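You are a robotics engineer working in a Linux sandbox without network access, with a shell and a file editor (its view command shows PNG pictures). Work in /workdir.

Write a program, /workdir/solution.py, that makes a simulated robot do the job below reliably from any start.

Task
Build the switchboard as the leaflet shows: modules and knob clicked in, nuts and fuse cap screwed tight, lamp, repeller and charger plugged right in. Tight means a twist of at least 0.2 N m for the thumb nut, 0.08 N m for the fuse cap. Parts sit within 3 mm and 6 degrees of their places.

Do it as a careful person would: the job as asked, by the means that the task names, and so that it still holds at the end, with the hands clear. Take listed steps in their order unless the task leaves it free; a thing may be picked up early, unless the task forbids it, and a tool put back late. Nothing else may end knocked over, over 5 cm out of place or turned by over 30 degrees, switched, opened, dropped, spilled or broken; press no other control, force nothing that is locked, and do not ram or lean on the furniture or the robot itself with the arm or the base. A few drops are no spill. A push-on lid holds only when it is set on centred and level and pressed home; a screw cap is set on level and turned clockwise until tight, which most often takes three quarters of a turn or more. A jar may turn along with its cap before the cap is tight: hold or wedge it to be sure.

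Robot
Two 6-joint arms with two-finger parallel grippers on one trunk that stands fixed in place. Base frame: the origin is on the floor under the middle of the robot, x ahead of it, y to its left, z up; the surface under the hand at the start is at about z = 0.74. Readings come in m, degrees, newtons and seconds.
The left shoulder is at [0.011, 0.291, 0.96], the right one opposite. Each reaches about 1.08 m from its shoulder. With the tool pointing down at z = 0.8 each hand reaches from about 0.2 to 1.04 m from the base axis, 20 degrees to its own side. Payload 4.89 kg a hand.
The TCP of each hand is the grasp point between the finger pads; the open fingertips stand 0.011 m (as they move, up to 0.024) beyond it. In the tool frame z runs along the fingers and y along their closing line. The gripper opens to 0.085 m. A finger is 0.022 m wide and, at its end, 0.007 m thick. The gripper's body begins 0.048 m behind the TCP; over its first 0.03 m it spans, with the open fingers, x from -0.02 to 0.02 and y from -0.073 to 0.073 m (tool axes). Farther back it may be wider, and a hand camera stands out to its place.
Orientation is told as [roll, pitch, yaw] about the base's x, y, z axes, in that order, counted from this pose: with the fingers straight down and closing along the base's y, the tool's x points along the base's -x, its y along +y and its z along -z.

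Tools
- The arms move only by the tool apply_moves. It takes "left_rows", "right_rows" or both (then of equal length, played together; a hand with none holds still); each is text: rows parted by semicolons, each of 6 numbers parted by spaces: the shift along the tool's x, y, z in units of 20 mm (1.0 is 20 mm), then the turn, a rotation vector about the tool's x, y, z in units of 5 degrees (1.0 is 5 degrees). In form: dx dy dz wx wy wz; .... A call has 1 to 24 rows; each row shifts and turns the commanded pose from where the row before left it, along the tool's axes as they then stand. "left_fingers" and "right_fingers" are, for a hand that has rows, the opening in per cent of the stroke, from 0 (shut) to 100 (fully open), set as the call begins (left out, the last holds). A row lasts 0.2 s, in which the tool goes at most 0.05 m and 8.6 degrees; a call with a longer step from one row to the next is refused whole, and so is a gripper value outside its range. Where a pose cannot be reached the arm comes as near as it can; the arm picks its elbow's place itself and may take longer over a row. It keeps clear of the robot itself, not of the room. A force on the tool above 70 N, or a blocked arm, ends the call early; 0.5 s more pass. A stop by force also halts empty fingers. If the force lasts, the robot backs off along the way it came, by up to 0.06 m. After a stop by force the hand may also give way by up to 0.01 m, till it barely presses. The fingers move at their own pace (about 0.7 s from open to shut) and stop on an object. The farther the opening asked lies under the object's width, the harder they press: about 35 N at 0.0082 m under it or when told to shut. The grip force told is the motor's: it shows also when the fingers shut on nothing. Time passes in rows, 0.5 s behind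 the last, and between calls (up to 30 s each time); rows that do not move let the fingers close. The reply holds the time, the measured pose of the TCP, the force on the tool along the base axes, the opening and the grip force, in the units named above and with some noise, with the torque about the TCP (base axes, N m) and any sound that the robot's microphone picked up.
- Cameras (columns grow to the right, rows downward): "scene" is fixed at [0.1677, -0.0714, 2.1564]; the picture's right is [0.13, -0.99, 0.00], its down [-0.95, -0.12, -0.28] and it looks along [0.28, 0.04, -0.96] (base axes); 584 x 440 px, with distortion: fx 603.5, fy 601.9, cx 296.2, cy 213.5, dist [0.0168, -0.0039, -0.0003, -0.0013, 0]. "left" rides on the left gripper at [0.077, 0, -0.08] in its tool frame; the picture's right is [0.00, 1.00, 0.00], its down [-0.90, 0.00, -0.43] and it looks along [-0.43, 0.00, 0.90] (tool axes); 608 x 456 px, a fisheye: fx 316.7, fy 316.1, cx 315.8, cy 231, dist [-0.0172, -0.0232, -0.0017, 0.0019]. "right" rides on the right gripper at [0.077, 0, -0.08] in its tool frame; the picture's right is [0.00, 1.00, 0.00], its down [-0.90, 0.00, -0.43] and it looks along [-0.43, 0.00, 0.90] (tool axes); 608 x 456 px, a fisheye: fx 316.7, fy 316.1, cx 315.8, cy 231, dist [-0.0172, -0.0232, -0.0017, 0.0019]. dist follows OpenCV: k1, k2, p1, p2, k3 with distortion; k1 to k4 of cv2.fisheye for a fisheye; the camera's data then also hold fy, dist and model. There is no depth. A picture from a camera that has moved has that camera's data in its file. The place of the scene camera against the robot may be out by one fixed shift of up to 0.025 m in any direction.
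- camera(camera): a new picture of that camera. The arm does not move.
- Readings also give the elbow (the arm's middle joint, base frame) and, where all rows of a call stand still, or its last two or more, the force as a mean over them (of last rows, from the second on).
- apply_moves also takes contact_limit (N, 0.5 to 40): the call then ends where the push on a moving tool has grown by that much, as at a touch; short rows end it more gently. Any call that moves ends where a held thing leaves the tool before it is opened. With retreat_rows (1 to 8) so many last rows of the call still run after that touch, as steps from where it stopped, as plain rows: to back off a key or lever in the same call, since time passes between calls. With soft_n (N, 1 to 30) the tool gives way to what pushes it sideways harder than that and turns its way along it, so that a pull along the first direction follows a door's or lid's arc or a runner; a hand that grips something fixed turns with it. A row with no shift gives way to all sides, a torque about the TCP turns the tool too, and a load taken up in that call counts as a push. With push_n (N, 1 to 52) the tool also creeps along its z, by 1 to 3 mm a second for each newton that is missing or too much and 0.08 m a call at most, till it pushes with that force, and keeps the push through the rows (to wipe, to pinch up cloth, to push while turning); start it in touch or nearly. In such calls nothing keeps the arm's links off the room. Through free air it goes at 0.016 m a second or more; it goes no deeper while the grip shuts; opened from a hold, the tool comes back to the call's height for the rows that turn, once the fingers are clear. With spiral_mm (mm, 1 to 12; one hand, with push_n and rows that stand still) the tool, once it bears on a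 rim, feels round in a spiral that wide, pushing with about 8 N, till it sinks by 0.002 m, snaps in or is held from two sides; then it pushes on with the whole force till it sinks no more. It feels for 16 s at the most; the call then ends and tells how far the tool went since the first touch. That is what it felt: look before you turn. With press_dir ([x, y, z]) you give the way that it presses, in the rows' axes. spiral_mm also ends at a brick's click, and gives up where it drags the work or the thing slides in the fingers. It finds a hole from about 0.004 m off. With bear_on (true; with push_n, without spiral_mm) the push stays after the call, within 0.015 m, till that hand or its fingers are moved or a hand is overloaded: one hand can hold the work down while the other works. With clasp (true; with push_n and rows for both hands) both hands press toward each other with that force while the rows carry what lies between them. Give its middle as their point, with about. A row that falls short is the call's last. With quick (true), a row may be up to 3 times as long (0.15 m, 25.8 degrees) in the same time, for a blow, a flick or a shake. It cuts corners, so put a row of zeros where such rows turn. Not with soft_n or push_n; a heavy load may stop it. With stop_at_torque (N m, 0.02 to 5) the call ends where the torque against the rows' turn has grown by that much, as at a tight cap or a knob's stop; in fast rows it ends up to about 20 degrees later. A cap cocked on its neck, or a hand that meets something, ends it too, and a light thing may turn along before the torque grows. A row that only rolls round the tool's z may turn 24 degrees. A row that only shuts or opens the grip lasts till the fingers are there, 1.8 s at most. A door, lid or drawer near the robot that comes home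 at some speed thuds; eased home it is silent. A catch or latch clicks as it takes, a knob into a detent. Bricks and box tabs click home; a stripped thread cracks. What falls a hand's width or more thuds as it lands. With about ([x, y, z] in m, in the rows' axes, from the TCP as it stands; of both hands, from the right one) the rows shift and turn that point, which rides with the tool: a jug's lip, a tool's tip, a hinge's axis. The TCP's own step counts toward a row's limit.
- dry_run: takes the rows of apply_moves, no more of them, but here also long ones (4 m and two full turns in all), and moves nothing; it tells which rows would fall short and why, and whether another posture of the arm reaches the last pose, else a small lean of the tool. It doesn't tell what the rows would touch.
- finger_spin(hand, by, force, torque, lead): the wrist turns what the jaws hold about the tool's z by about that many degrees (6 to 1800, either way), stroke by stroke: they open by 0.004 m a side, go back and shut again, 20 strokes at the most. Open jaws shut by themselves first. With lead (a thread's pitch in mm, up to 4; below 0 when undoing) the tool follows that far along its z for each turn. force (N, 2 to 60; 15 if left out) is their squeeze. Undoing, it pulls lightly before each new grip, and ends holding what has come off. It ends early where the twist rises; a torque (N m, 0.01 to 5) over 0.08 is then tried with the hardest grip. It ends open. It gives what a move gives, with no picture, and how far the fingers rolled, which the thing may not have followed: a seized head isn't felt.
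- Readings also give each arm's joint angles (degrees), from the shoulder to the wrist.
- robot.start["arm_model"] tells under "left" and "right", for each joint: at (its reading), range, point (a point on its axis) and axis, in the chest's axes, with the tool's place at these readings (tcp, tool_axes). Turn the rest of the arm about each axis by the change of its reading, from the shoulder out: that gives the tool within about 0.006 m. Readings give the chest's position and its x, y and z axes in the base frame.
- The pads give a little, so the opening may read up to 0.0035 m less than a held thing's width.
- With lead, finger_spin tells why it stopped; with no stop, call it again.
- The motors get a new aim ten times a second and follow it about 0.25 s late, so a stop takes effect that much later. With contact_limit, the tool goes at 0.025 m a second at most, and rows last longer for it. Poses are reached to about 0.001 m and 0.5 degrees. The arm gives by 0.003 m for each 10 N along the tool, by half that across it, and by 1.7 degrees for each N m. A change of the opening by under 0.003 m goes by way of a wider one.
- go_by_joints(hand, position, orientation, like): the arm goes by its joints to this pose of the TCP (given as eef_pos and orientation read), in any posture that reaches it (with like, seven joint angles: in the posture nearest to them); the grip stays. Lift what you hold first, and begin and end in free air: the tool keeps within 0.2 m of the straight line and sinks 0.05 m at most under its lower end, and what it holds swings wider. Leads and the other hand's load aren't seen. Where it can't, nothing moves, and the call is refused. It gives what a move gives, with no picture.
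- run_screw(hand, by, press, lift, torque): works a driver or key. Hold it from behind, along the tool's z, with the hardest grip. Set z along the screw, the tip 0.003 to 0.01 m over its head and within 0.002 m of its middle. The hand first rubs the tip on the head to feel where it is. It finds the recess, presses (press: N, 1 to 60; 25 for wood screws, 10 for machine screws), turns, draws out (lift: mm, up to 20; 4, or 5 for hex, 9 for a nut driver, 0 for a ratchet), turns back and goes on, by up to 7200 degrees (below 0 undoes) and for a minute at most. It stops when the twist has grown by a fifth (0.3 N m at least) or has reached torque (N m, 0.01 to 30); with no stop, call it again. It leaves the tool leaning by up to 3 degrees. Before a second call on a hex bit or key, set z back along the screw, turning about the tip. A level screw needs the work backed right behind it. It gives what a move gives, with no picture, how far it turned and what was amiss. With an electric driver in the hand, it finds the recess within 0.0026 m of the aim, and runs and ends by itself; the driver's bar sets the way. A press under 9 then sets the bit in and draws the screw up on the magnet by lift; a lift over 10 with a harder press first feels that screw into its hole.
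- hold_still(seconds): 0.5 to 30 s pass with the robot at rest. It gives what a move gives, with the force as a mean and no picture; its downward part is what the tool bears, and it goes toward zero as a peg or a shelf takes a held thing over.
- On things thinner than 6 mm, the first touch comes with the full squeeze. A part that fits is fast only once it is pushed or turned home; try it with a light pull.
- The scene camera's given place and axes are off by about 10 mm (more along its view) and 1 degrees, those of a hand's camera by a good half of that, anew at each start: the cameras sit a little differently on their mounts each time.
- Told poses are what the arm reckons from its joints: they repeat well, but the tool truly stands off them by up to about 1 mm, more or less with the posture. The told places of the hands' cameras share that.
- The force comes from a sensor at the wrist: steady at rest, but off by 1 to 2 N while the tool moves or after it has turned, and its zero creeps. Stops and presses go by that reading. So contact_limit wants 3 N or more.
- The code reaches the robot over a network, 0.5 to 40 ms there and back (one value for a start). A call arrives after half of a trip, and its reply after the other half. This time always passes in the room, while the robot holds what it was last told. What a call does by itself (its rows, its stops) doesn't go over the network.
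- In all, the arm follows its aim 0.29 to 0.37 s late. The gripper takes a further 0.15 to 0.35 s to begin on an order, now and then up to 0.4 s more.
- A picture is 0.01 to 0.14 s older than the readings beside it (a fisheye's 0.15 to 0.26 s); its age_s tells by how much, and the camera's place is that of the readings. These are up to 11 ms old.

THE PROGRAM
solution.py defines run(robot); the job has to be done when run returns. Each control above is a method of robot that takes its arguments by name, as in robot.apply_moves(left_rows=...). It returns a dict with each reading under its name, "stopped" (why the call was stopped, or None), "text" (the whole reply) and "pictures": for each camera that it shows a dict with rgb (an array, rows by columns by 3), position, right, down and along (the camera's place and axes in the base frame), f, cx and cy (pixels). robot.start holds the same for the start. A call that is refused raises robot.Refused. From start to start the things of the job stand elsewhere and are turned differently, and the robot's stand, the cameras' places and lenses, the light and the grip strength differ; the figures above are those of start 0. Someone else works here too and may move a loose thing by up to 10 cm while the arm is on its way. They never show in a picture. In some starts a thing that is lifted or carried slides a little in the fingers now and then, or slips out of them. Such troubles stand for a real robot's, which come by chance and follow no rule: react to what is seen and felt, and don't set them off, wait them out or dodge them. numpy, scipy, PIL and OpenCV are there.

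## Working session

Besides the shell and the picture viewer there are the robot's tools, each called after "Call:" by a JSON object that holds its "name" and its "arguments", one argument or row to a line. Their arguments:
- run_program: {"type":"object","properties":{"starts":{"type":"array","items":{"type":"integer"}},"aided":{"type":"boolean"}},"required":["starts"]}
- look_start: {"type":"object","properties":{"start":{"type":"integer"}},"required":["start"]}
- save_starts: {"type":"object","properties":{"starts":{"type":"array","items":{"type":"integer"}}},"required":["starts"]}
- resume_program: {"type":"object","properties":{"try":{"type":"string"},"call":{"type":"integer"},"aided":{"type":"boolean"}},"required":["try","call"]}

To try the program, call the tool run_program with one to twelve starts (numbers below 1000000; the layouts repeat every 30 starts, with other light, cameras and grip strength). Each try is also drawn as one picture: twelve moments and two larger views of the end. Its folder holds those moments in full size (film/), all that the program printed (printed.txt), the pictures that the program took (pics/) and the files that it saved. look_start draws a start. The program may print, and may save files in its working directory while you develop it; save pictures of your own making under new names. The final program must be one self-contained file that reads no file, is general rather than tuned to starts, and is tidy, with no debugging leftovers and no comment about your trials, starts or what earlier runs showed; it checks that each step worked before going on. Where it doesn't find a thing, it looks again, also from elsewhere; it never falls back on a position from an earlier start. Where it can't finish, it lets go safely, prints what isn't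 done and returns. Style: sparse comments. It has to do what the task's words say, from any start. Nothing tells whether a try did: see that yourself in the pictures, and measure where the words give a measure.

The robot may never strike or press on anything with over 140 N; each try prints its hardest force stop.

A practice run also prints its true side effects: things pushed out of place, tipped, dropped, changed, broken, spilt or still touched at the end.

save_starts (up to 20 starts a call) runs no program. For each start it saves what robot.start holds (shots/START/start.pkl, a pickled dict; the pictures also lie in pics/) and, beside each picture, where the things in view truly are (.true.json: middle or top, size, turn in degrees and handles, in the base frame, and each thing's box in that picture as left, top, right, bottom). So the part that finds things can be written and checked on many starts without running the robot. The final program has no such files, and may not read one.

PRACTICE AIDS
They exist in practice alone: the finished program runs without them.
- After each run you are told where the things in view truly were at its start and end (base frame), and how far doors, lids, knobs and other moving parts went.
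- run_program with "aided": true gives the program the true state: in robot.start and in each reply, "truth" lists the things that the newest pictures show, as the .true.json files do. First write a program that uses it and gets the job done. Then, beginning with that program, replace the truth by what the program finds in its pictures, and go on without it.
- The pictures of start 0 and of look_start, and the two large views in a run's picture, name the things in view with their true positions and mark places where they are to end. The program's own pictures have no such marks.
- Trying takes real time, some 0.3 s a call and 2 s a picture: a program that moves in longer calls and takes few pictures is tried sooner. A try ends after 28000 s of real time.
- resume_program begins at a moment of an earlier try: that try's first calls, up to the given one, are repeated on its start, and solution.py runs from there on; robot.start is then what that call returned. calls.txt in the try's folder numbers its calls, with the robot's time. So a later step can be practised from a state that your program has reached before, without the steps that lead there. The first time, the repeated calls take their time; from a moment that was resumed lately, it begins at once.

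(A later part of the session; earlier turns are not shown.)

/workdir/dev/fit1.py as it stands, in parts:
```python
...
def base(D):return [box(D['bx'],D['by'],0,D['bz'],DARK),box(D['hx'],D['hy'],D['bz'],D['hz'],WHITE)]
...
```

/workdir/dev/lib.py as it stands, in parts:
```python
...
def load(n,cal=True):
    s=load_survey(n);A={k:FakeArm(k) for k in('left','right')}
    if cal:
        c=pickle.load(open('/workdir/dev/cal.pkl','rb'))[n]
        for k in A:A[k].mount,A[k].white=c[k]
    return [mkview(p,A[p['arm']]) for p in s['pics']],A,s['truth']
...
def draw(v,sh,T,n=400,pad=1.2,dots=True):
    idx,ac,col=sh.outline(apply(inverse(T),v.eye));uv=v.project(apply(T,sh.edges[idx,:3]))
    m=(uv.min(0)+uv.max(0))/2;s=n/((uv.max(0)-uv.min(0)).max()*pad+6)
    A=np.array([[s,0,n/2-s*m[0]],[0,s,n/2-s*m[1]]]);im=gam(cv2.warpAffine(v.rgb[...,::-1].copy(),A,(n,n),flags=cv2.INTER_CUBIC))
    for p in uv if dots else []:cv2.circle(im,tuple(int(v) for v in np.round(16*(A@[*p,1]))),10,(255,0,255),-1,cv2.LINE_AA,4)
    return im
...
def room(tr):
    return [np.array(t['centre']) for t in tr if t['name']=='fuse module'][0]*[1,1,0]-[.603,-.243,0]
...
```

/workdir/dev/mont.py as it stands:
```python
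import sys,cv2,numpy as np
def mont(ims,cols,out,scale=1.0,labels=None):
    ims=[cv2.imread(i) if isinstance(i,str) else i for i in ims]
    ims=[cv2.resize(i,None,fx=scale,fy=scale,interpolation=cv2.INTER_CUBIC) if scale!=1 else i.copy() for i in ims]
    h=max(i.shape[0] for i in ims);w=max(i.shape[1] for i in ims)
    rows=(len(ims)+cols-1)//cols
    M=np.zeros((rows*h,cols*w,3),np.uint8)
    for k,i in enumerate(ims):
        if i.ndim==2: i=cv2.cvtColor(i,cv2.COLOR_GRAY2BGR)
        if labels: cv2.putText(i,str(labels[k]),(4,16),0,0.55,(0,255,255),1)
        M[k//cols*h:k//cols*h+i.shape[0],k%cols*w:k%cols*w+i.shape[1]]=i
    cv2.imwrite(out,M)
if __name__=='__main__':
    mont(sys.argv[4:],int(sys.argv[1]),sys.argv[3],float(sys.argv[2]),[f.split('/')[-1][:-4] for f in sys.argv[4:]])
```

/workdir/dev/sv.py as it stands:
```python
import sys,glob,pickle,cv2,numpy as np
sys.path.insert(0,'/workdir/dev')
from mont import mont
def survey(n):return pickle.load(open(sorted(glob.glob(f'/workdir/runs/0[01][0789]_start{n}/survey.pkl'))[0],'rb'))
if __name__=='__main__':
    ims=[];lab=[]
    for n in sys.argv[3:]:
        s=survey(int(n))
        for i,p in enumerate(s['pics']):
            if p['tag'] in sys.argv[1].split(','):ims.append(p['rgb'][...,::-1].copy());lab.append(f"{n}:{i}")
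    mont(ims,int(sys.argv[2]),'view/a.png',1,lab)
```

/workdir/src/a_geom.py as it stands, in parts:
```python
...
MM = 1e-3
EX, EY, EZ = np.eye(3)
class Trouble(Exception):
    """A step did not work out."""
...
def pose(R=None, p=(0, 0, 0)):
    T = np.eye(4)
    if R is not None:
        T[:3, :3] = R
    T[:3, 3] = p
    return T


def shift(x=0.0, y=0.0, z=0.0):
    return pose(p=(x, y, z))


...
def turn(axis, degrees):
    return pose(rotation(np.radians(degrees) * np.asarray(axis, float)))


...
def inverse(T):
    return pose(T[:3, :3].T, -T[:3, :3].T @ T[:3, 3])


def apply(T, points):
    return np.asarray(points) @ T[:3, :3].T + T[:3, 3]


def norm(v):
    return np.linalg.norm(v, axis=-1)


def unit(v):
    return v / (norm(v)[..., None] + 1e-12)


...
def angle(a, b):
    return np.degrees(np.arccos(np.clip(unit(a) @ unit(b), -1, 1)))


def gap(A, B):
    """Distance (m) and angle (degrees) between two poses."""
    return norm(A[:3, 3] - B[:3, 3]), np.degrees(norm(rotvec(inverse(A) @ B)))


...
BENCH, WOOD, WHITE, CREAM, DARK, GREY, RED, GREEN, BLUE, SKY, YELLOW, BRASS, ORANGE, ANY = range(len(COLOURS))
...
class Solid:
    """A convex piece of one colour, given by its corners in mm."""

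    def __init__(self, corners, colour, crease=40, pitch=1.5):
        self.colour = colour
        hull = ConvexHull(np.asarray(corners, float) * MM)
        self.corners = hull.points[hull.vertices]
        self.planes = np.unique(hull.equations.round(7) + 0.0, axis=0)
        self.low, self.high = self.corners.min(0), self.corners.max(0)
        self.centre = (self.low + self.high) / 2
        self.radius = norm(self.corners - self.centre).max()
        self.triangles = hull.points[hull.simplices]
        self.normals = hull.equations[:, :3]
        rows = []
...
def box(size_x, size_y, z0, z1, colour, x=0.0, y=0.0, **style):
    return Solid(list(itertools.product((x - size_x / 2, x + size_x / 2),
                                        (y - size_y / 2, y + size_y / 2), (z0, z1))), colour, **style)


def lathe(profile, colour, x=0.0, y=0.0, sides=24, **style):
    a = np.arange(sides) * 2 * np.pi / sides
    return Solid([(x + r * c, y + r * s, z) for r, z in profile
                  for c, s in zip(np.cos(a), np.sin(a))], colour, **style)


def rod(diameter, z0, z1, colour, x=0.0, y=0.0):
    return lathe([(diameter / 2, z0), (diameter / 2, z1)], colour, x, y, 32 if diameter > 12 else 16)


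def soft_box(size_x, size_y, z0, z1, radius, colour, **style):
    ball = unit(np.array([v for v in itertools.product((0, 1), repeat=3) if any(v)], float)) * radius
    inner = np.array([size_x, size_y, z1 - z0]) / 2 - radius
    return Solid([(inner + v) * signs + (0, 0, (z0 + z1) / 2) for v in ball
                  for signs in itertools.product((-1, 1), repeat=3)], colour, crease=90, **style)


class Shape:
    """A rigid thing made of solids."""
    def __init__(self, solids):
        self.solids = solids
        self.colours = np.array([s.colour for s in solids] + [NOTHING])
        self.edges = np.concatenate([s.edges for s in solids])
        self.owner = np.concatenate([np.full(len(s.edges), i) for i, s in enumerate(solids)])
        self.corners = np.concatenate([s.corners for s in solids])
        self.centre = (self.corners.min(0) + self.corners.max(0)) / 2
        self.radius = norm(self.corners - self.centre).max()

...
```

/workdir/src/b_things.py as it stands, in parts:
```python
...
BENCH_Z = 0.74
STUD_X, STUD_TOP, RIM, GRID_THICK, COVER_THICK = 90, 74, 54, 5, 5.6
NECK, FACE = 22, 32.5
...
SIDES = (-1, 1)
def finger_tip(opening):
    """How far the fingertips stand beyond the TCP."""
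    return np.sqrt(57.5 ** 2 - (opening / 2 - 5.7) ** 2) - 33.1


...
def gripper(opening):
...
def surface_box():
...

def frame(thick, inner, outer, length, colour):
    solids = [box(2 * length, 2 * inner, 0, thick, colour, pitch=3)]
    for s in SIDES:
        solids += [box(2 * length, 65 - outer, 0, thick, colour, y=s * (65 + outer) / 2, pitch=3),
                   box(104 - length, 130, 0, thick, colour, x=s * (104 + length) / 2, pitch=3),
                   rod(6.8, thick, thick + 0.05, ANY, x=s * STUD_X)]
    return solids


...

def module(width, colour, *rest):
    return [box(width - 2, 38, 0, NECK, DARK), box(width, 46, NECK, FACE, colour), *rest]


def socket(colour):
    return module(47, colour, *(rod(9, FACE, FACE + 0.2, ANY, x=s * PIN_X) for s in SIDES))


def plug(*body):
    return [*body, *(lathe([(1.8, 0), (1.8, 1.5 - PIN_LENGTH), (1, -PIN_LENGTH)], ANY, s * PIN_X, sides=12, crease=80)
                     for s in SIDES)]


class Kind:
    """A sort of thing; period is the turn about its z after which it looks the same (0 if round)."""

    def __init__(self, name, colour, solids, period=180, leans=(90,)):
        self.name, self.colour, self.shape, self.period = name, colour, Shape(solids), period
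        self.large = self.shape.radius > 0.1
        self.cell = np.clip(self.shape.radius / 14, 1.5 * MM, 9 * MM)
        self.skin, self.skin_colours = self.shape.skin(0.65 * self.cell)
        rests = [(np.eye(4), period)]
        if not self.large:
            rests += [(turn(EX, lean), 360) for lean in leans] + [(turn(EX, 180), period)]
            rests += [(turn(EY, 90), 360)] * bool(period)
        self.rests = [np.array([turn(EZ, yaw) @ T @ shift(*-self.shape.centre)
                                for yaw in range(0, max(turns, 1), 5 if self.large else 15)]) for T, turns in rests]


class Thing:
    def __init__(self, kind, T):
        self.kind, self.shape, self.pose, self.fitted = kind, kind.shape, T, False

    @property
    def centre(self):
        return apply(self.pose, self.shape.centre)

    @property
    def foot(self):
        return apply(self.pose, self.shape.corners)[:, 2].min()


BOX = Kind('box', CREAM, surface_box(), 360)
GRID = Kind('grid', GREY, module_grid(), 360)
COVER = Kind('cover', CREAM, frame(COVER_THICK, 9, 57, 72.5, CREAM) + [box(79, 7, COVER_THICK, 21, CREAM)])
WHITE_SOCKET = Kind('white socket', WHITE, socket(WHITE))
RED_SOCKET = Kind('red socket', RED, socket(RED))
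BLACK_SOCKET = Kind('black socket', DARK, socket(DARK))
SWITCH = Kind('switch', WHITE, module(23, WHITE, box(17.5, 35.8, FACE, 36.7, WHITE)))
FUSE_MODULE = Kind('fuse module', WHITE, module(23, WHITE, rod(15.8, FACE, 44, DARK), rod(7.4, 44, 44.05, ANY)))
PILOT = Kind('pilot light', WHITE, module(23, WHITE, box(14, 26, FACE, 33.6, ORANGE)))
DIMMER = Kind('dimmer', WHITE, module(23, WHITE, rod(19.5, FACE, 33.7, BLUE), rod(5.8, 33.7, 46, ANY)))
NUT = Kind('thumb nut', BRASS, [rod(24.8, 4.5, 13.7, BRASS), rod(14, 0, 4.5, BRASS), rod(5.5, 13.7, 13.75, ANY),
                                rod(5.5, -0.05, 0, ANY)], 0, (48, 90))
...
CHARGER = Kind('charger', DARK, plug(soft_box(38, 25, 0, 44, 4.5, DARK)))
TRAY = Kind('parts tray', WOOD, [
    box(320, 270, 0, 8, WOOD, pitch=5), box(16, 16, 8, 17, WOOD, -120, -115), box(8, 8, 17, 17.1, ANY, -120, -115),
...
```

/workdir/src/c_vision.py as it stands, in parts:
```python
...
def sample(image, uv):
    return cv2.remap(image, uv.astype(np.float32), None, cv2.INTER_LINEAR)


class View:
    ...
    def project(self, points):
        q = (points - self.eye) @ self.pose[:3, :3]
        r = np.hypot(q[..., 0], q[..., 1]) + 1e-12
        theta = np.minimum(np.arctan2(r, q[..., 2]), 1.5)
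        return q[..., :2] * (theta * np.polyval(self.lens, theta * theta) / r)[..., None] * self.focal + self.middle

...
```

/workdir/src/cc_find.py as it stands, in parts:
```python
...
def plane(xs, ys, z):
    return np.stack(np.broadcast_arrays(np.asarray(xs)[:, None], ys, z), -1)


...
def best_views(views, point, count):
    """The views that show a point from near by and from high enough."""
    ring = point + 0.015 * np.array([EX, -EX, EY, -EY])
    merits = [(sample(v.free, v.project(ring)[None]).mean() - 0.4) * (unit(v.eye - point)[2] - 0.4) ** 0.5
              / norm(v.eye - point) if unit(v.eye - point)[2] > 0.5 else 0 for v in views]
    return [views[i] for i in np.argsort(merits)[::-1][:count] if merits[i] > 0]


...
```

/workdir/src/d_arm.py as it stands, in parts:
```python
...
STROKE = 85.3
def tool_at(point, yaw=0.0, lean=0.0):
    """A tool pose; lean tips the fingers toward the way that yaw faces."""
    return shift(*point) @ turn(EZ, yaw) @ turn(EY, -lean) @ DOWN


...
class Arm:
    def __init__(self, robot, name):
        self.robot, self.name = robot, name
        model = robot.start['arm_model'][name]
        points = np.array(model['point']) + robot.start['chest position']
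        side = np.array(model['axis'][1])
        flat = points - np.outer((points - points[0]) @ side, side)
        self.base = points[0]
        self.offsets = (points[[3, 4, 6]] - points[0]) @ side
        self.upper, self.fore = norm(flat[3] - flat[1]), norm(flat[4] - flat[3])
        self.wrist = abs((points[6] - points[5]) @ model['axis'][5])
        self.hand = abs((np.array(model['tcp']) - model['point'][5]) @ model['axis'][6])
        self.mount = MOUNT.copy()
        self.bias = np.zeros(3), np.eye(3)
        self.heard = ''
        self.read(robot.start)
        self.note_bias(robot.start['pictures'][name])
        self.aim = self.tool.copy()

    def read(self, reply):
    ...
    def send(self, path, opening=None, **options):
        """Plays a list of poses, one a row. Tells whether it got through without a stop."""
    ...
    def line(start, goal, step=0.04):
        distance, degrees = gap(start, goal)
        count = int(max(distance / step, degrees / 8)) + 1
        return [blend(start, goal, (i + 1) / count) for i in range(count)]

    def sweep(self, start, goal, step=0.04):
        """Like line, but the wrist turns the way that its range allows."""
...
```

View /workdir/view/a.png

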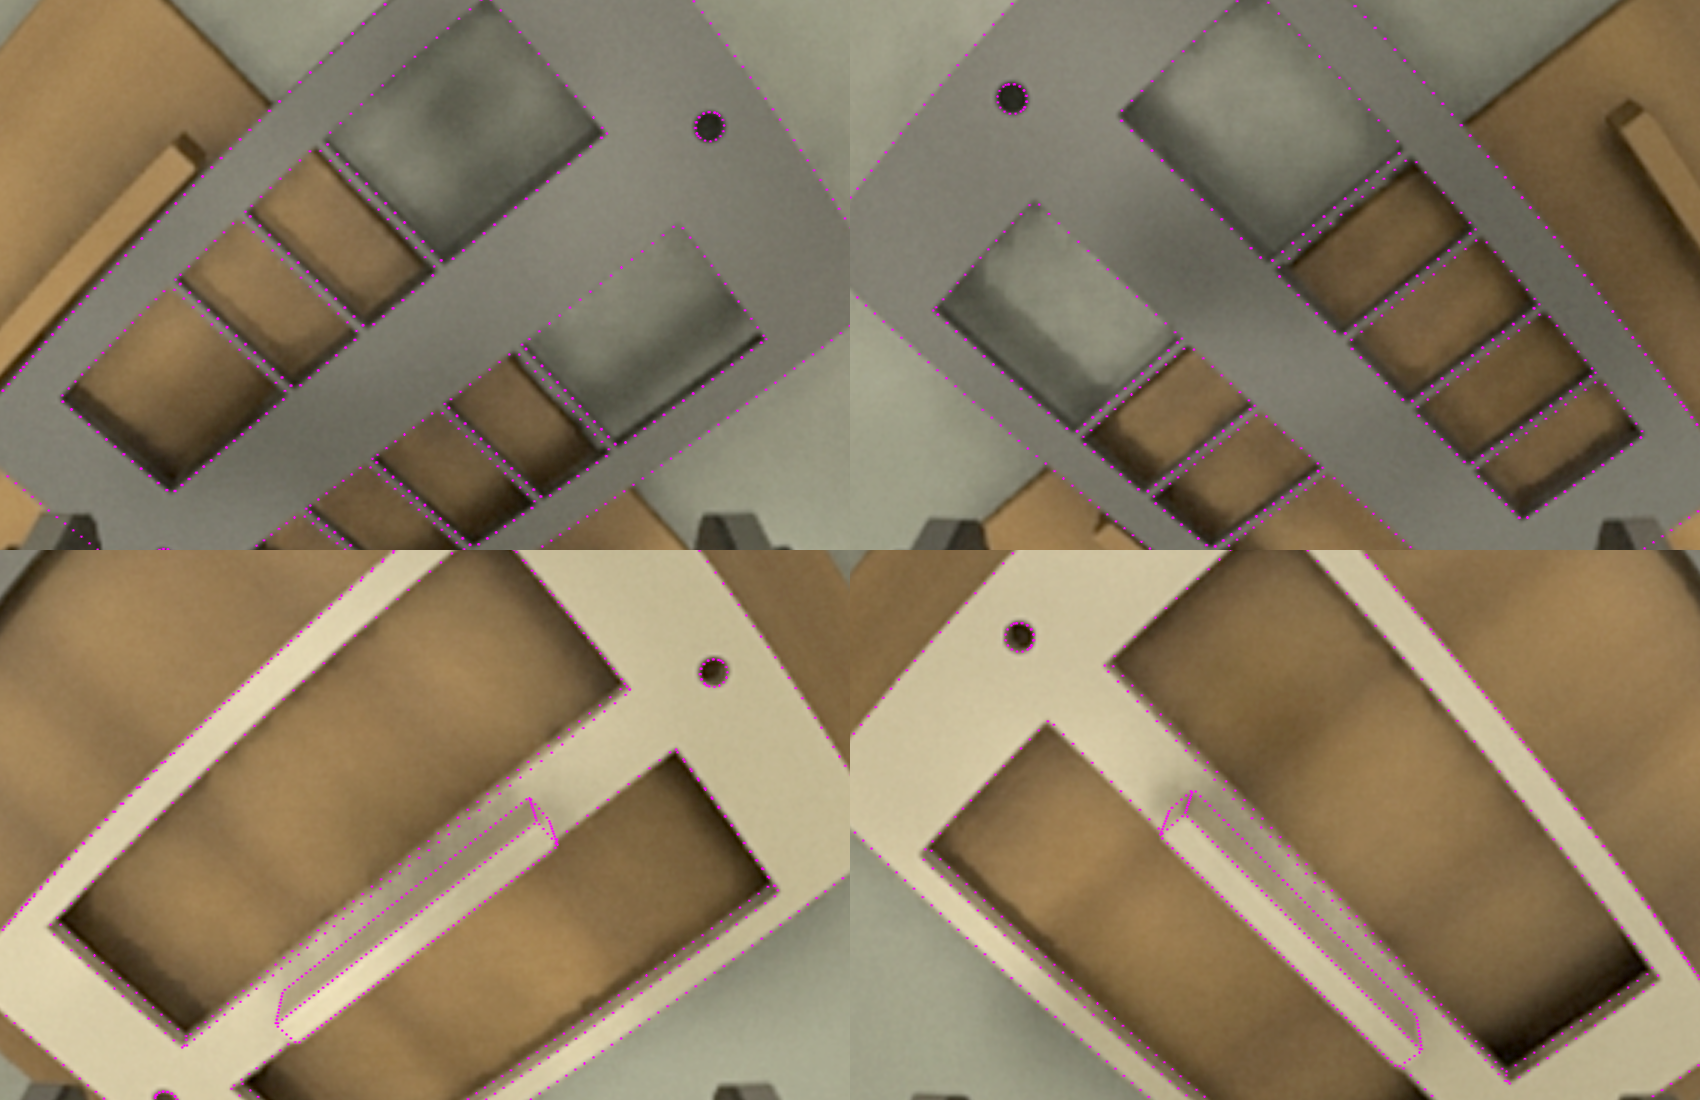

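```bash
cd /workdir && cat > dev/t3.py <<'E'
from lib import *
ims=[]
for n in [0,14,10,23,26,5]:
    V,A,tr=load(n);o=room(tr);print(n,o,[ (t['centre'],t['tilt']) for t in tr if t['name']=='cartridge fuse'])
    vs=[v for v in V if 'survey' in v.tag]
    P=plane(np.arange(1.2,.2,-.002),np.arange(.6,-.76,-.002),.74);tot=0;W=1e-9
    for v in vs:
        uv=v.project(P);w=unit(v.eye-P)[...,2]**20*sample(v.free,uv);tot=tot+w[...,None]*sample(v.image,uv)/v.arm.white*130;W=W+w
    im=(tot/W[...,None]).clip(0,255).astype(np.uint8)[...,::-1].copy()
    im[int((1.2-1.025-o[0])/.002),::8]=(0,0,255);im[::8,int((.6+.575-o[1])/.002)]=(0,0,255)
    ims.append(im)
mont(ims,2,'view/a.png')
print([ (n,[(np.round(np.array(t['centre'])-room(tr),3).tolist(),t['tilt']) for t in tr if t['name']=='cartridge fuse']) for n in range(30) for tr in [load_survey(n)['truth']]])
print([t['name'] for t in tr])
E
python dev/t3.py
```

```text
0 [0. 0. 0.] [([0.574, -0.447, 0.752], 0)]
14 [0.1 0.  0. ] [([0.682, -0.445, 0.752], 0)]
10 [0.1 0.  0. ] [([0.588, -0.399, 0.76], 0)]
23 [0. 0. 0.] [([0.492, -0.405, 0.752], 0)]
26 [ 0.  -0.1  0. ] [([0.542, -0.451, 0.76], 0)]
5 [ 0.05 -0.05  0.  ] [([0.548, -0.489, 0.752], 0)]
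[(0, [([0.574, -0.447, 0.752], 0)]), (1, [([0.49, -0.397, 0.76], 0)]), (2, [([0.474, -0.409, 0.752], 0)]), (3, [([0.535, -0.434, 0.752], 0)]), (4, [([0.495, -0.457, 0.752], 0)]), (5, [([0.498, -0.439, 0.752], 0)]), (6, [([0.426, -0.459, 0.752], 0)]), (7, [([0.511, -0.361, 0.76], 0)]), (8, [([0.536, -0.433, 0.752], 0)]), (9, [([0.583, -0.433, 0.752], 0)]), (10, [([0.488, -0.399, 0.76], 0)]), (11, [([0.554, -0.449, 0.752], 0)]), (12, [([0.539, -0.398, 0.76], 0)]), (13, [([0.477, -0.443, 0.752], 0)]), (14, [([0.582, -0.445, 0.752], 0)]), (15, [([0.66, -0.451, 0.752], 0)]), (16, [([0.481, -0.464, 0.752], 0)]), (17, [([0.481, -0.408, 0.752], 0)]), (18, [([0.33, -0.342, 0.752], 0)]), (19, [([0.51, -0.485, 0.752], 0)]), (20, [([0.493, -0.371, 0.76], 0)]), (21, [([0.41, -0.424, 0.752], 0)]), (22, [([0.486, -0.368, 0.76], 0)]), (23, [([0.492, -0.405, 0.752], 0)]), (24, [([0.42, -0.312, 0.752], 0)]), (25, [([0.479, -0.42, 0.752], 0)]), (26, [([0.542, -0.351, 0.76], 0)]), (27, [([0.503, -0.359, 0.76], 0)]), (28, [([0.521, -0.356, 0.76], 0)]), (29, [([0.546, -0.409, 0.752], 0)])]
['surface box', 'module grid', 'cover plate', 'cartridge fuse', 'socket module', 'switch module', 'switch module', 'socket module', 'fuse module', 'pilot module', 'dimmer module', 'switch module', 'socket module', 'thumb nut', 'thumb nut', 'fuse cap']
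```

View /workdir/view/a.png

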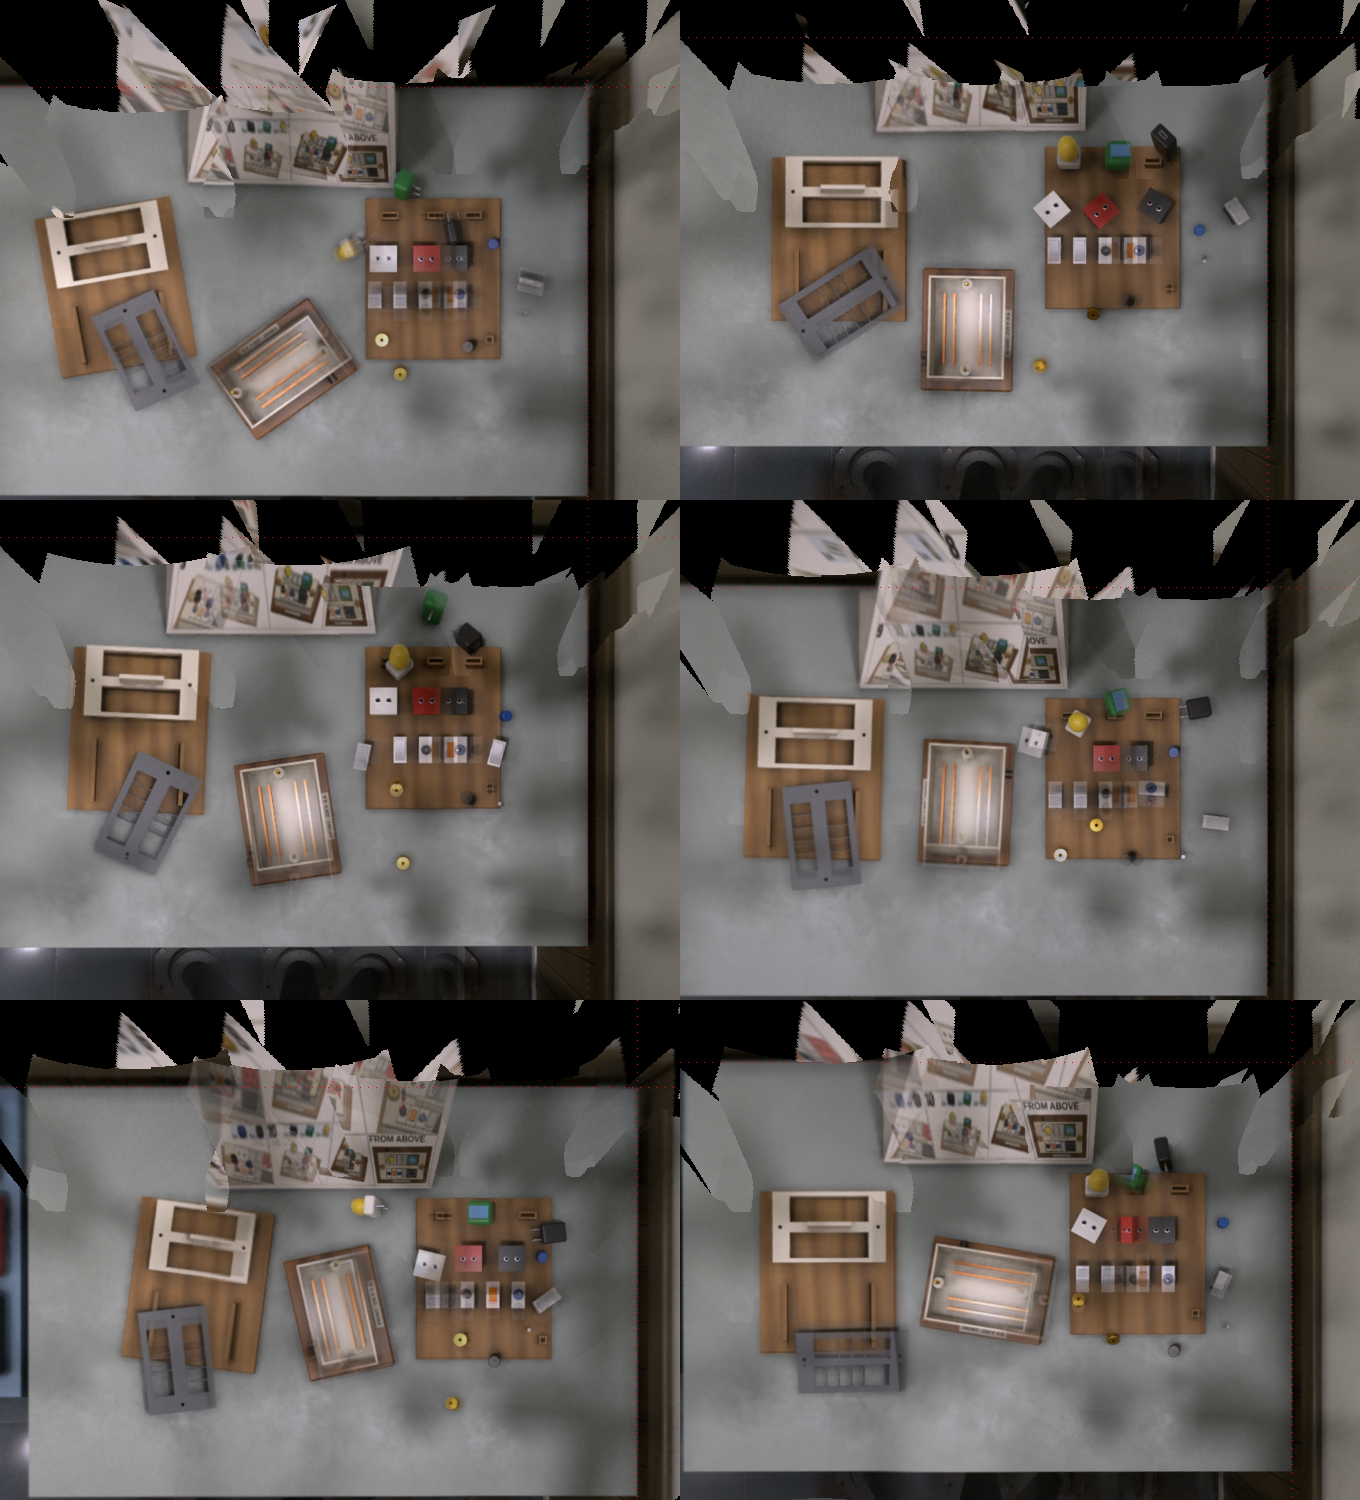

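```bash
cd /workdir && cat > dev/t3.py <<'E'
from lib import *
ims=[]
for n in [0,14,10,23,26,5,18,19,28]:
    V,A,tr=load(n);c=np.array([t['centre'] for t in tr if t['name']=='cartridge fuse'][0]);T=shift(*c-[0,0,.012])
    vs=(best_views([v for v in V if v.tag=='rsurvey'],c,4)+[v for v in V if v.tag=='fuse']*3)[:6]
    ims+=[draw(v,FUSE.shape,T,130,2.2,False) for v in vs]
mont(ims,12,'view/a.png')
E
python dev/t3.py
```

```text
(no output)
```

View /workdir/view/a.png

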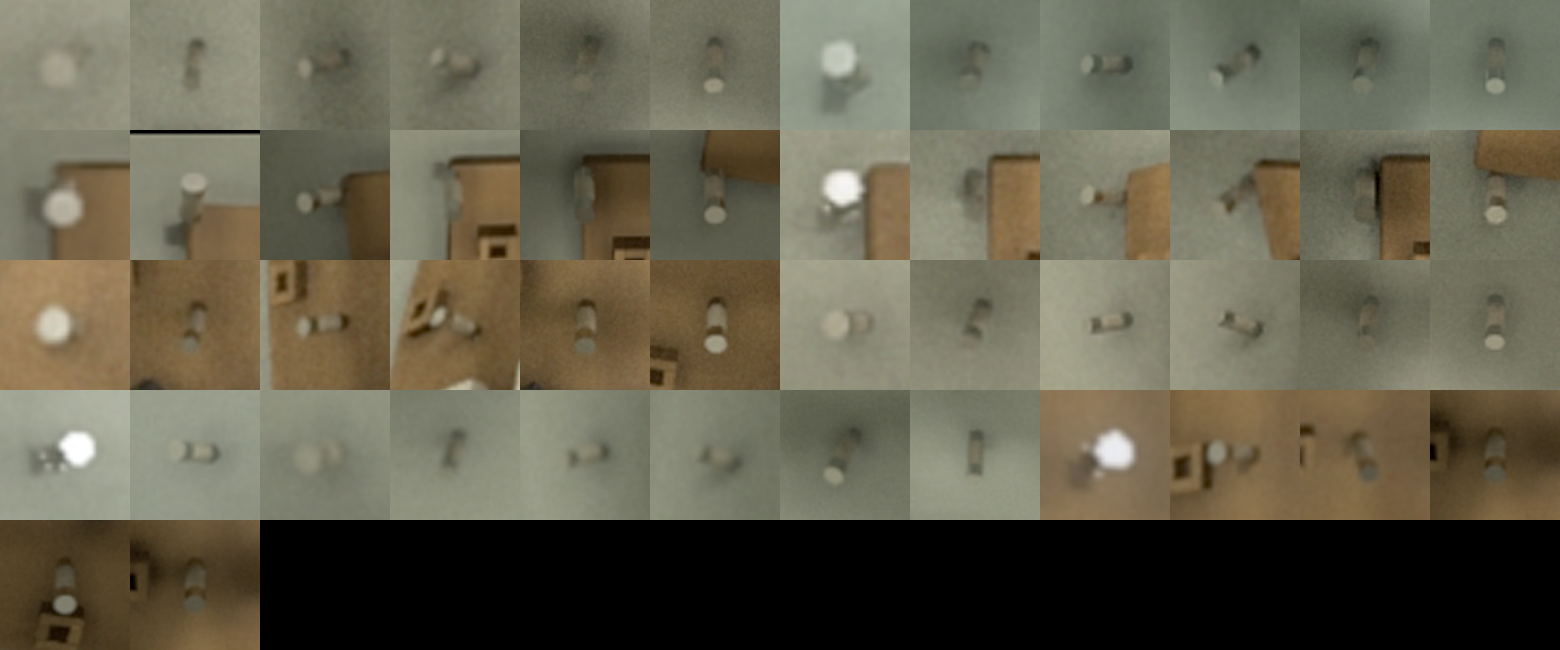

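```bash
cd /workdir
python - <<'E'
import re
p='src/a_geom.py';s=open(p).read()
s=s.replace('''    """A convex piece of one colour, given by its corners in mm."""

    def __init__(self, corners, colour, crease=40, pitch=1.5):
        self.colour = colour
''','''    """A convex piece of one colour, given by its corners in mm. A faint one has no edges to go by."""

    def __init__(self, corners, colour, crease=40, pitch=1.5, faint=False):
        self.colour, self.faint = colour, faint
''')
s=s.replace('''        self.edges = np.concatenate([s.edges for s in solids])
        self.owner = np.concatenate([np.full(len(s.edges), i) for i, s in enumerate(solids)])
''','''        self.edges = np.concatenate([s.edges for s in solids if not s.faint])
        self.owner = np.concatenate([np.full(len(s.edges), i) for i, s in enumerate(solids) if not s.faint])
''')
open(p,'w').write(s)
p='src/b_things.py';s=open(p).read()
a=s.index('def frame(');b=s.index('def module(')
s=s[:a]+'''def frame(z0, z1, inner, outer, length, colour, **style):
    solids = [box(2 * length, 2 * inner, z0, z1, colour, pitch=3, **style)]
    for s in SIDES:
        solids += [box(2 * length, 65 - outer, z0, z1, colour, y=s * (65 + outer) / 2, pitch=3, **style),
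                   box(104 - length, 130, z0, z1, colour, x=s * (104 + length) / 2, pitch=3, **style)]
    return solids


def stud_holes(z):
    return [rod(6.7, z, z + 0.05, ANY, x=s * STUD_X) for s in SIDES]


def module_grid():
    walls = [(x, s * 33) for x in (-24, 0, 24) for s in SIDES] + [(-48, -33)]
    solids = stud_holes(GRID_THICK)
    for z0, z1, colour in ((GRID_THICK - 0.1, GRID_THICK, GREY), (0, GRID_THICK - 0.1, ANY)):
        solids += frame(z0, z1, 13.45, 52.6, 71.1, colour, faint=colour == ANY)
        solids += [box(2, 39.2, z0, z1, colour, x, y, pitch=3, faint=colour == ANY) for x, y in walls]
    return solids


def cover_plate():
    return [*frame(0, COVER_THICK, 8.7, 57, 72.4, CREAM), *stud_holes(COVER_THICK),
            box(78.5, 7.4, COVER_THICK, 20.5, CREAM)]


'''+s[b:]
s=s.replace("frame(COVER_THICK, 9, 57, 72.5, CREAM) + [box(79, 7, COVER_THICK, 21, CREAM)]","cover_plate()")
open(p,'w').write(s)
E
grep -h "contact\|stopp" runs/00[1-6]*/printed.txt | cut -c1-900 | head -12; ls runs; cat runs/011*/calls.txt | head; python - <<'E'
import pickle
s=pickle.load(open('/workdir/shots/0/start.pkl','rb'))
print({k:(v if k not in('pictures','arm_model','text') else '..') for k,v in s.items()})
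E
```

```text
dict_keys(['stopped', 'text', 'clock', 'left_eef_pos', 'left_orientation', 'left_force', 'left_torque', 'left_grip_width', 'left_finger_force', 'left_joint angles', 'left_elbow', 'right_eef_pos', 'right_orientation', 'right_force', 'right_torque', 'right_grip_width', 'right_finger_force', 'right_joint angles', 'right_elbow', "left joints allow a turn about the tool's z of", 'chest position', 'chest axes', 'truth', 'pictures']) []
dict_keys(['stopped', 'text', 'clock', 'left_eef_pos', 'left_orientation', 'left_force', 'left_torque', 'left_grip_width', 'left_finger_force', 'left_joint angles', 'left_elbow', 'right_eef_pos', 'right_orientation', 'right_force', 'right_torque', 'right_grip_width', 'right_finger_force', 'right_joint angles', 'right_elbow', "left joints allow a turn about the tool's z of", 'chest position', 'chest axes', 'truth', 'pictures']) []
taken dict_keys(['stopped', 'text', 'taken', 'truth', 'pictures'])
touch [ 399.  -298.4  763.8] [-0.2, -0.1, 0.0] [0.4, -0.1, 0.7] [0.06, 0.0, -0.01] 0.0 28.5 76.3 stopped in row 8 (right hand): the force on the tool changed by as much as was asked; the commanded pose now lies on the row's line, as far along as the tool got ["stopped in row 8 (right hand): the force on the tool changed by as much as was asked; the commanded pose now lies on the row's line, as far along as the tool got"]
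push [ 399.  -298.7  763.8] [-0.2, 0.0, 0.0] [-1.7, -0.1, 5.7] [0.02, 0.07, 0.01] 0.0 27.4 85.5 stopped in row 4 (right hand): the force on the tool passed its limit at 70 N (the readings are from after the stop); the commanded pose is now the measured one ['stops so far: 1, the hardest at 70 N', 'stopped in row 4 (right hand): the force on the tool passed its limit at 70 N (the readings are from after the stop); the commanded pose is now the measured one']
set [ 603.4 -198.6  793.8] [-0.1, 0.2, 89.9] [-0.2, 0.2, 1.0] [0.02, -0.05, 0.02] 0.0459 33.8 104.0 stopped in row 14 (right hand): the force on the tool changed by as much as was asked; the commanded pose now lies on the row's line, as far along as the tool got ['stops so far: 1, the hardest at 70 N', "stopped in row 14 (right hand): the force on the tool changed by as much as was asked; the commanded pose now lies on the row's line, as far along as the tool got"]
003_start0
004_start0
005_start0
006_start0
007_start0
007_start1
007_start2
007_start3
008_start10
008_start11
008_start12
008_start13
008_start14
008_start15
008_start4
008_start5
008_start6
008_start7
008_start8
008_start9
009_start16
009_start17
009_start18
009_start19
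009_start20
009_start21
009_start22
009_start23
009_start24
009_start25
009_start26
009_start27
010_start28
010_start29
011_start0
1 2.1 s apply_moves
2 6.3 s apply_moves
3 8.1 s apply_moves
4 8.2 s camera
5 8.2 s camera
6 12.1 s apply_moves
7 12.1 s camera
8 12.2 s camera
9 14.8 s apply_moves
10 14.9 s camera
{'stopped': None, 'text': '..', 'clock': 0.0, 'left_eef_pos': [0.6448, 0.0554, 1.0096], 'left_orientation': [0.0, -0.1, -0.1], 'left_force': [0.0, 0.0, 0.0], 'left_torque': [0.0, 0.0, 0.0], 'left_grip_width': 0.0853, 'left_finger_force': 0.3, 'left_joint angles': [20.7, 27.1, 0.0, 75.7, 102.9, 90.0, 20.6], 'left_elbow': [0.2381, 0.345, 1.3379], 'right_eef_pos': [0.4693, -0.386, 1.0813], 'right_orientation': [-0.2, 0.0, 0.1], 'right_force': [0.0, 0.0, 0.0], 'right_torque': [0.0, 0.0, 0.0], 'right_grip_width': 0.0853, 'right_finger_force': 0.0, 'right_joint angles': [-14.2, -13.7, 0.0, 111.0, 97.4, 90.2, -14.3], 'right_elbow': [-0.036, -0.3878, 1.373], 'chest position': [0.0001, -0.0002, 0.9598], 'chest axes': [[1.0, 0.0004, 0.0], [-0.0004, 1.0, 0.0], [0.0, 0.0, 1.0]], 'pictures': '..', 'arm_model': '..'}
```

```bash
cd /workdir && python - <<'E'
p='src/b_things.py';s=open(p).read()
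a=s.index('class Kind:');b=s.index('TRAY = Kind')
s=s[:a]+'''class Kind:
    """A sort of thing.

    period is the turn about its z after which it looks the same (0 if round). block is where the fingers
    take it: its size in x and y, its foot and its top, and the height for the fingertips when it is fitted.
    """

    def __init__(self, name, colour, solids, period=180, block=None, leans=(90,)):
        self.name, self.colour, self.shape, self.period, self.block = name, colour, Shape(solids), period, block
        self.large = self.shape.radius > 0.1
        self.cell = np.clip(self.shape.radius / 14, 1.5 * MM, 9 * MM)
        self.skin, self.skin_colours = self.shape.skin(0.65 * self.cell)
        rests = [(np.eye(4), period)]
        if not self.large:
            rests += [(turn(EX, lean), 360) for lean in leans] + [(turn(EX, 180), period)]
            rests += [(turn(EY, 90), 360)] * bool(period)
        self.rests = [np.array([turn(EZ, yaw) @ T @ shift(*-self.shape.centre)
                                for yaw in range(0, max(turns, 1), 5 if self.large else 15)]) for T, turns in rests]


class Thing:
    def __init__(self, kind, T):
        self.kind, self.shape, self.pose, self.fitted = kind, kind.shape, T, False

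    @property
    def centre(self):
        return apply(self.pose, self.shape.centre)

    @property
    def foot(self):
        return apply(self.pose, self.shape.corners)[:, 2].min()

    @property
    def tilt(self):
        return angle(self.pose[:3, 2], EZ)


WIDE, NARROW = (47, 46, NECK, FACE, NECK + 2), (23, 46, NECK, FACE, NECK + 2)
BOX = Kind('box', CREAM, surface_box(), 360)
GRID = Kind('grid', GREY, module_grid(), 360)
COVER = Kind('cover', CREAM, cover_plate())
WHITE_SOCKET = Kind('white socket', WHITE, socket(WHITE), 180, WIDE)
RED_SOCKET = Kind('red socket', RED, socket(RED), 180, WIDE)
BLACK_SOCKET = Kind('black socket', DARK, socket(DARK), 180, WIDE)
SWITCH = Kind('switch', WHITE, module(23, WHITE, box(17.5, 35.8, FACE, 36.7, WHITE)), 180, NARROW)
FUSE_MODULE = Kind('fuse module', WHITE, module(23, WHITE, rod(15.8, FACE, 44, DARK), rod(7.4, 44, 44.05, ANY)),
                   180, NARROW)
PILOT = Kind('pilot light', WHITE, module(23, WHITE, box(14, 26, FACE, 33.6, ORANGE)), 180, NARROW)
DIMMER = Kind('dimmer', WHITE, module(23, WHITE, rod(19.5, FACE, 33.7, BLUE), rod(5.8, 33.7, 46, ANY)), 180, NARROW)
NUT = Kind('thumb nut', BRASS, [rod(24.8, 4.5, 13.7, BRASS), rod(14, 0, 4.5, BRASS), rod(5.5, 13.7, 13.75, ANY),
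                                rod(5.5, -0.05, 0, ANY)], 0, (24.8, 24.8, 4.5, 13.7, 7), (48, 90))
FUSE = Kind('fuse', ANY, [rod(6, 0, 25, ANY)], 0, (6, 6, 0, 25, 17))
KNOB = Kind('knob', BLUE, [rod(20.5, 0, 15.5, BLUE), rod(7, -0.05, 0, ANY)], 0, (20.5, 20.5, 0, 15.5, 4))
CAP = Kind('fuse cap', DARK, [rod(22.5, 0, 24, DARK), rod(17, -0.05, 0, ANY)], 0, (22.5, 22.5, 0, 24, 12))
LAMP = Kind('lamp', YELLOW, plug(soft_box(40, 34, 0, 20, 4, WHITE), bulb()), 180, (40, 34, 0, 20, 4))
REPELLER = Kind('repeller', GREEN, plug(soft_box(42, 40, 0, 30, 6.5, GREEN), box(32, 20, 29, 31.6, SKY)),
                180, (42, 40, 0, 30, 6))
CHARGER = Kind('charger', DARK, plug(soft_box(38, 25, 0, 44, 4.5, DARK)), 180, (38, 25, 0, 44, 15))
'''+s[b:]
s=s.replace('''class Kind:''','''def bulb():
    return lathe([(16.1 * np.cos(a), 32 + 23.5 * np.sin(a)) for a in np.radians(np.arange(-31, 90, 14.5))],
                 YELLOW, crease=90)


class Kind:''')
s+='''PLUGS = CHARGER, REPELLER, LAMP
'''
open(p,'w').write(s)

p='src/d_arm.py';s=open(p).read()
s=s.replace("""        self.heard = ''
""","""        self.white = np.full(3, 120.0)
        self.held = self.hold = None
""")
s+='''
    def move(self, goal, step=0.02, opening=None, **options):
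        return self.send(self.line(self.aim, goal, step), opening, **options)

    def settle(self, goal, within=0.15 * MM):
        """Comes down on a pose again and again till the joints' friction leaves the tool close to it."""
        for _ in range(6):
            self.aim = self.tool.copy()
            distance, degrees = gap(self.tool, goal)
            if norm((self.tool - goal)[:2, 3]) < within and distance < 4 * within and degrees < 0.25:
                break
            self.send(self.line(self.aim, shift(z=4 * MM) @ goal, 0.02) + [goal, goal])
        self.aim = self.tool.copy()

    def fingers(self, opening):
        self.send([self.aim] * 3, opening)
'''
open(p,'w').write(s)
E
cat > src/e_plan.py <<'E'


# ---------------------------------------------------------------- room to move

@functools.cache
def hand_balls(width, slack):
    """Balls (x, y, z, radius) that fill the hand as it opens from width by slack a side, with some to spare."""
    balls = []
    for opening in {width, min(width + 2 * slack, STROKE), min(width + 3.4 * slack, STROKE)}:
        for i, solid in enumerate(gripper(opening).solids[:None if opening == width else 10]):
            pitch, radius = (3.5, 0.4) if i in (0, 1, 2, 6) else (7, 2.5) if i < 11 else (11, 5)
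            points = np.r_[Shape([solid]).skin(pitch * MM)[0], solid.corners]
            points[:, 0] *= 1 + 0.5 * slack * MM / np.abs(points[:, 0]).max()
            balls.append(np.c_[points, np.full(len(points), radius * MM)])
    return np.concatenate(balls)


def moved(T, balls):
    return np.c_[apply(T, balls[:, :3]), balls[:, 3]]


class Grasp:
    """A tool pose in a thing's own frame."""

    def __init__(self, point, yaw, lean, depth, width, cost):
        self.lean, self.width, self.cost = lean, width, cost
        self.pose = tool_at(np.array(point) * MM, yaw, lean) @ shift(z=(depth - finger_tip(width)) * MM)


@functools.cache
def grasps(kind, to_fit):
    """The ways to take a thing; to_fit leaves those that also do for fitting it."""
    if kind is GRID:
        spots = [((0, 27, 0), 90, 50, 0.0), ((39, 0, 0), 0, 27, 0.3), ((48, 0, 0), 0, 27, 0.4)]
        return [Grasp(point, yaw + half, 0, 1, width, cost) for point, yaw, width, cost in spots for half in (0, 180)]
    if kind is COVER:
        return [Grasp((0, 0, COVER_THICK + 2.5), yaw, 0, 0, 7.4, 0) for yaw in (0, 180)]
    size_x, size_y, z0, z1, tips = kind.block
    found = []
    for yaw in range(0, 360, 90 if kind.period else 15):
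        length, width = (size_y, size_x) if yaw % 180 else (size_x, size_y)
        found.append(Grasp((0, 0, tips), yaw, 0, 0, width, 0))
        if to_fit and kind not in PLUGS:
            continue
        half = length / 2 if kind.period else 0
        face = plane(np.linspace(-half, half, 9), np.linspace(z0 - z1, z1 - z0, 9) / 2, 0).reshape(-1, 3)[:, [0, 2, 1]]
        offsets = (0, half / 2, -half / 2) if half > 15 and not to_fit else (0,)
        rises = (0, 8) if z1 - z0 > 20 else (0,)
        leans = range(-180, 180, 10) if yaw % 180 == 0 or kind.period else (-20, -10, 0, 10, 20)
        for lean, depth, offset, rise in itertools.product(leans, (10, 7, 4, 1.5, -1), offsets, rises):
            on_pad = apply(inverse(tool_at((offset, 0, rise), 0, lean)), face)
            share = np.mean((np.abs(on_pad[:, 0]) < 11) & (on_pad[:, 2] < depth))
            if share > 0.15:
                point = apply(turn(EZ, yaw), (offset, 0, (z0 + z1) / 2 + rise))
                found.append(Grasp(point, yaw, lean, depth, width, 0.3 / share + (abs(offset) + rise) / 20))
    return found


class Bench:
    """What is known to stand on the bench and round it."""

    def __init__(self):
        self.things = []
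        self.low, self.high = np.array([0.2, -0.7]), np.array([1.1, 0.6])

    def but(self, *things):
        return [t for t in self.things if t not in things]

    def the(self, kind):
        return next((t for t in self.things if t.kind is kind), None)

    def clearance(self, balls, things, enough=0.03):
        """How far balls keep off the bench, the things, and the walls behind its far and right edges."""
        points, radii = balls[:, :3], balls[:, 3]
        least = min(enough, (np.minimum.reduce([points[:, 2] - BENCH_Z, points[:, 1] - self.low[1] + 0.015,
                                                self.high[0] + 0.015 - points[:, 0]]) - radii).min())
        low, high = points.min(0), points.max(0)
        for thing in things:
            if least > 0 and norm(thing.centre.clip(low, high) - thing.centre) < thing.shape.radius + radii.max() + least:
                local = apply(inverse(thing.pose), points)
                near = (np.maximum(thing.shape.corners.min(0) - local, local - thing.shape.corners.max(0)).max(1)
                        < radii + least)
                if near.any():
                    least = min(least, (thing.shape.distance(local[near]) - radii[near]).min())
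        return least

    def strain(self, arm, T, balls, things, margin=0.0):
        """How awkward a tool pose is, or None where the arm can't take it."""
        posture = arm.posture(T)
        if not posture or abs(posture[0]) > 162 or not arm.posture(shift(z=0.08) @ T):
            return None
        if any(self.clearance(b, things, margin + MM) <= margin for b in (posture[1], moved(T, balls))):
            return None
        return (posture[0] / 250) ** 2

    def ways(self, arm, T, width, slacks, things):
        """The strain and the widest slack with which the hand gets down to a pose."""
        for i, slack in enumerate(slacks):
            balls = hand_balls(width, slack)
            strain = self.strain(arm, T, balls, things)
            if strain is not None and all(self.strain(arm, shift(z=z) @ T, balls, things) is not None
                                          for z in (0.015, 0.04)):
                return strain + 0.25 * i ** 2, slack
        return None

    def plan(self, arm, thing, choices, places):
        """The best way to bring a thing to one of the places: a grasp, a place and the slack at each."""
        def lean_cost(T):
            return (angle(T[:3, 2], -EZ) / 55) ** 2 + (T[2, 1] / 0.4) ** 2

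        others, best, limit = self.but(thing), None, 7.0
        options = sorted(((g.cost + lean_cost(thing.pose @ g.pose) + lean_cost(places[0] @ g.pose), i, g)
                          for i, g in enumerate(choices)))
        for cost, _, grasp in options:
            if cost > limit:
                break
            taking = self.ways(arm, thing.pose @ grasp.pose, grasp.width, (6, 4, 2.5, 1.5), others)
            for place in places if taking and cost + taking[0] < limit else ():
                leaving = self.ways(arm, place @ grasp.pose, grasp.width, (3, 1.6), others)
                if leaving and cost + taking[0] + leaving[0] < limit:
                    best, limit = (grasp, place, taking[1], leaving[1]), cost + taking[0] + leaving[0]
        return best

    def route(self, arm, goal):
        """Up, across and down, as low as is clear."""
        balls = hand_balls(round(arm.width), 0)
        if arm.held:
            skin = apply(arm.hold, arm.held.kind.skin[::3])
            balls = np.r_[balls, np.c_[skin, np.full(len(skin), 2 * MM)]]
        things = self.but(arm.held)
        middle = tool_at((arm.base[0] + 0.5, arm.base[1] * 0.7, BENCH_Z))
        for stops, height in itertools.product(([], [middle]), BENCH_Z + np.arange(0.09, 0.3, 0.03)):
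            high = [shift(z=max(0, height - moved(T, balls)[:, 2].min())) @ T for T in (arm.aim, *stops, goal)]
            across = [T for a, b in zip(high, high[1:]) for T in arm.sweep(a, b, 0.03 if arm.held else 0.045)]
            if all((p := arm.posture(T)) and self.clearance(p[1], things) > 0
                   and self.clearance(moved(T, balls), things) > 0.01 for T in across):
                return arm.line(arm.aim, high[0], 0.025) + across + arm.line(high[-1], goal, 0.025)
        raise Trouble('no clear way for the arm')
E
cat > dev/t3.py <<'E'
from lib import *
class R:
    def __init__(s,n):s.start=pickle.load(open(f'shots/{n}/start.pkl','rb'))
import subprocess
print(subprocess.getoutput("grep -l arm_model runs/*/* dev/*.py | head"))
E
python dev/t3.py; ls runs/003_start0 runs/004_start0 runs/011_start0; grep -h "tool_axes" runs/*/printed.txt | cut -c1-1800 | head -1
```

```text
grep: runs/003_start0/film: Is a directory
grep: runs/003_start0/pics: Is a directory
grep: runs/004_start0/film: Is a directory
grep: runs/004_start0/pics: Is a directory
grep: runs/005_start0/film: Is a directory
grep: runs/005_start0/pics: Is a directory
grep: runs/006_start0/film: Is a directory
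grep: runs/006_start0/pics: Is a directory
grep: runs/007_start0/film: Is a directory
grep: runs/007_start0/pics: Is a directory
grep: runs/007_start1/film: Is a directory
grep: runs/007_start1/pics: Is a directory
grep: runs/007_start2/film: Is a directory
grep: runs/007_start2/pics: Is a directory
grep: runs/007_start3/film: Is a directory
grep: runs/007_start3/pics: Is a directory
grep: runs/008_start10/film: Is a directory
grep: runs/008_start10/pics: Is a directory
grep: runs/008_start11/film: Is a directory
grep: runs/008_start11/pics: Is a directory
grep: runs/008_start12/film: Is a directory
grep: runs/008_start12/pics: Is a directory
grep: runs/008_start13/film: Is a directory
grep: runs/008_start13/pics: Is a directory
grep: runs/008_start14/film: Is a directory
grep: runs/008_start14/pics: Is a directory
grep: runs/008_start15/film: Is a directory
grep: runs/008_start15/pics: Is a directory
grep: runs/008_start4/film: Is a directory
runs/007_start0/solution.py
runs/007_start1/solution.py
runs/007_start2/solution.py
runs/007_start3/solution.py
runs/008_start10/solution.py
runs/008_start11/solution.py
runs/008_start12/solution.py
runs/008_start13/solution.py
runs/008_start14/solution.py
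runs/008_start15/solution.py
grep: runs/008_start4/pics: Is a directory
runs/003_start0:
calls.txt
film
film.png
pics
printed.txt
solution.py

runs/004_start0:
calls.txt
film
film.png
pics
pics.pkl
printed.txt
solution.py

runs/011_start0:
calls.txt
film
film.png
hand.pkl
pics
printed.txt
solution.py
```

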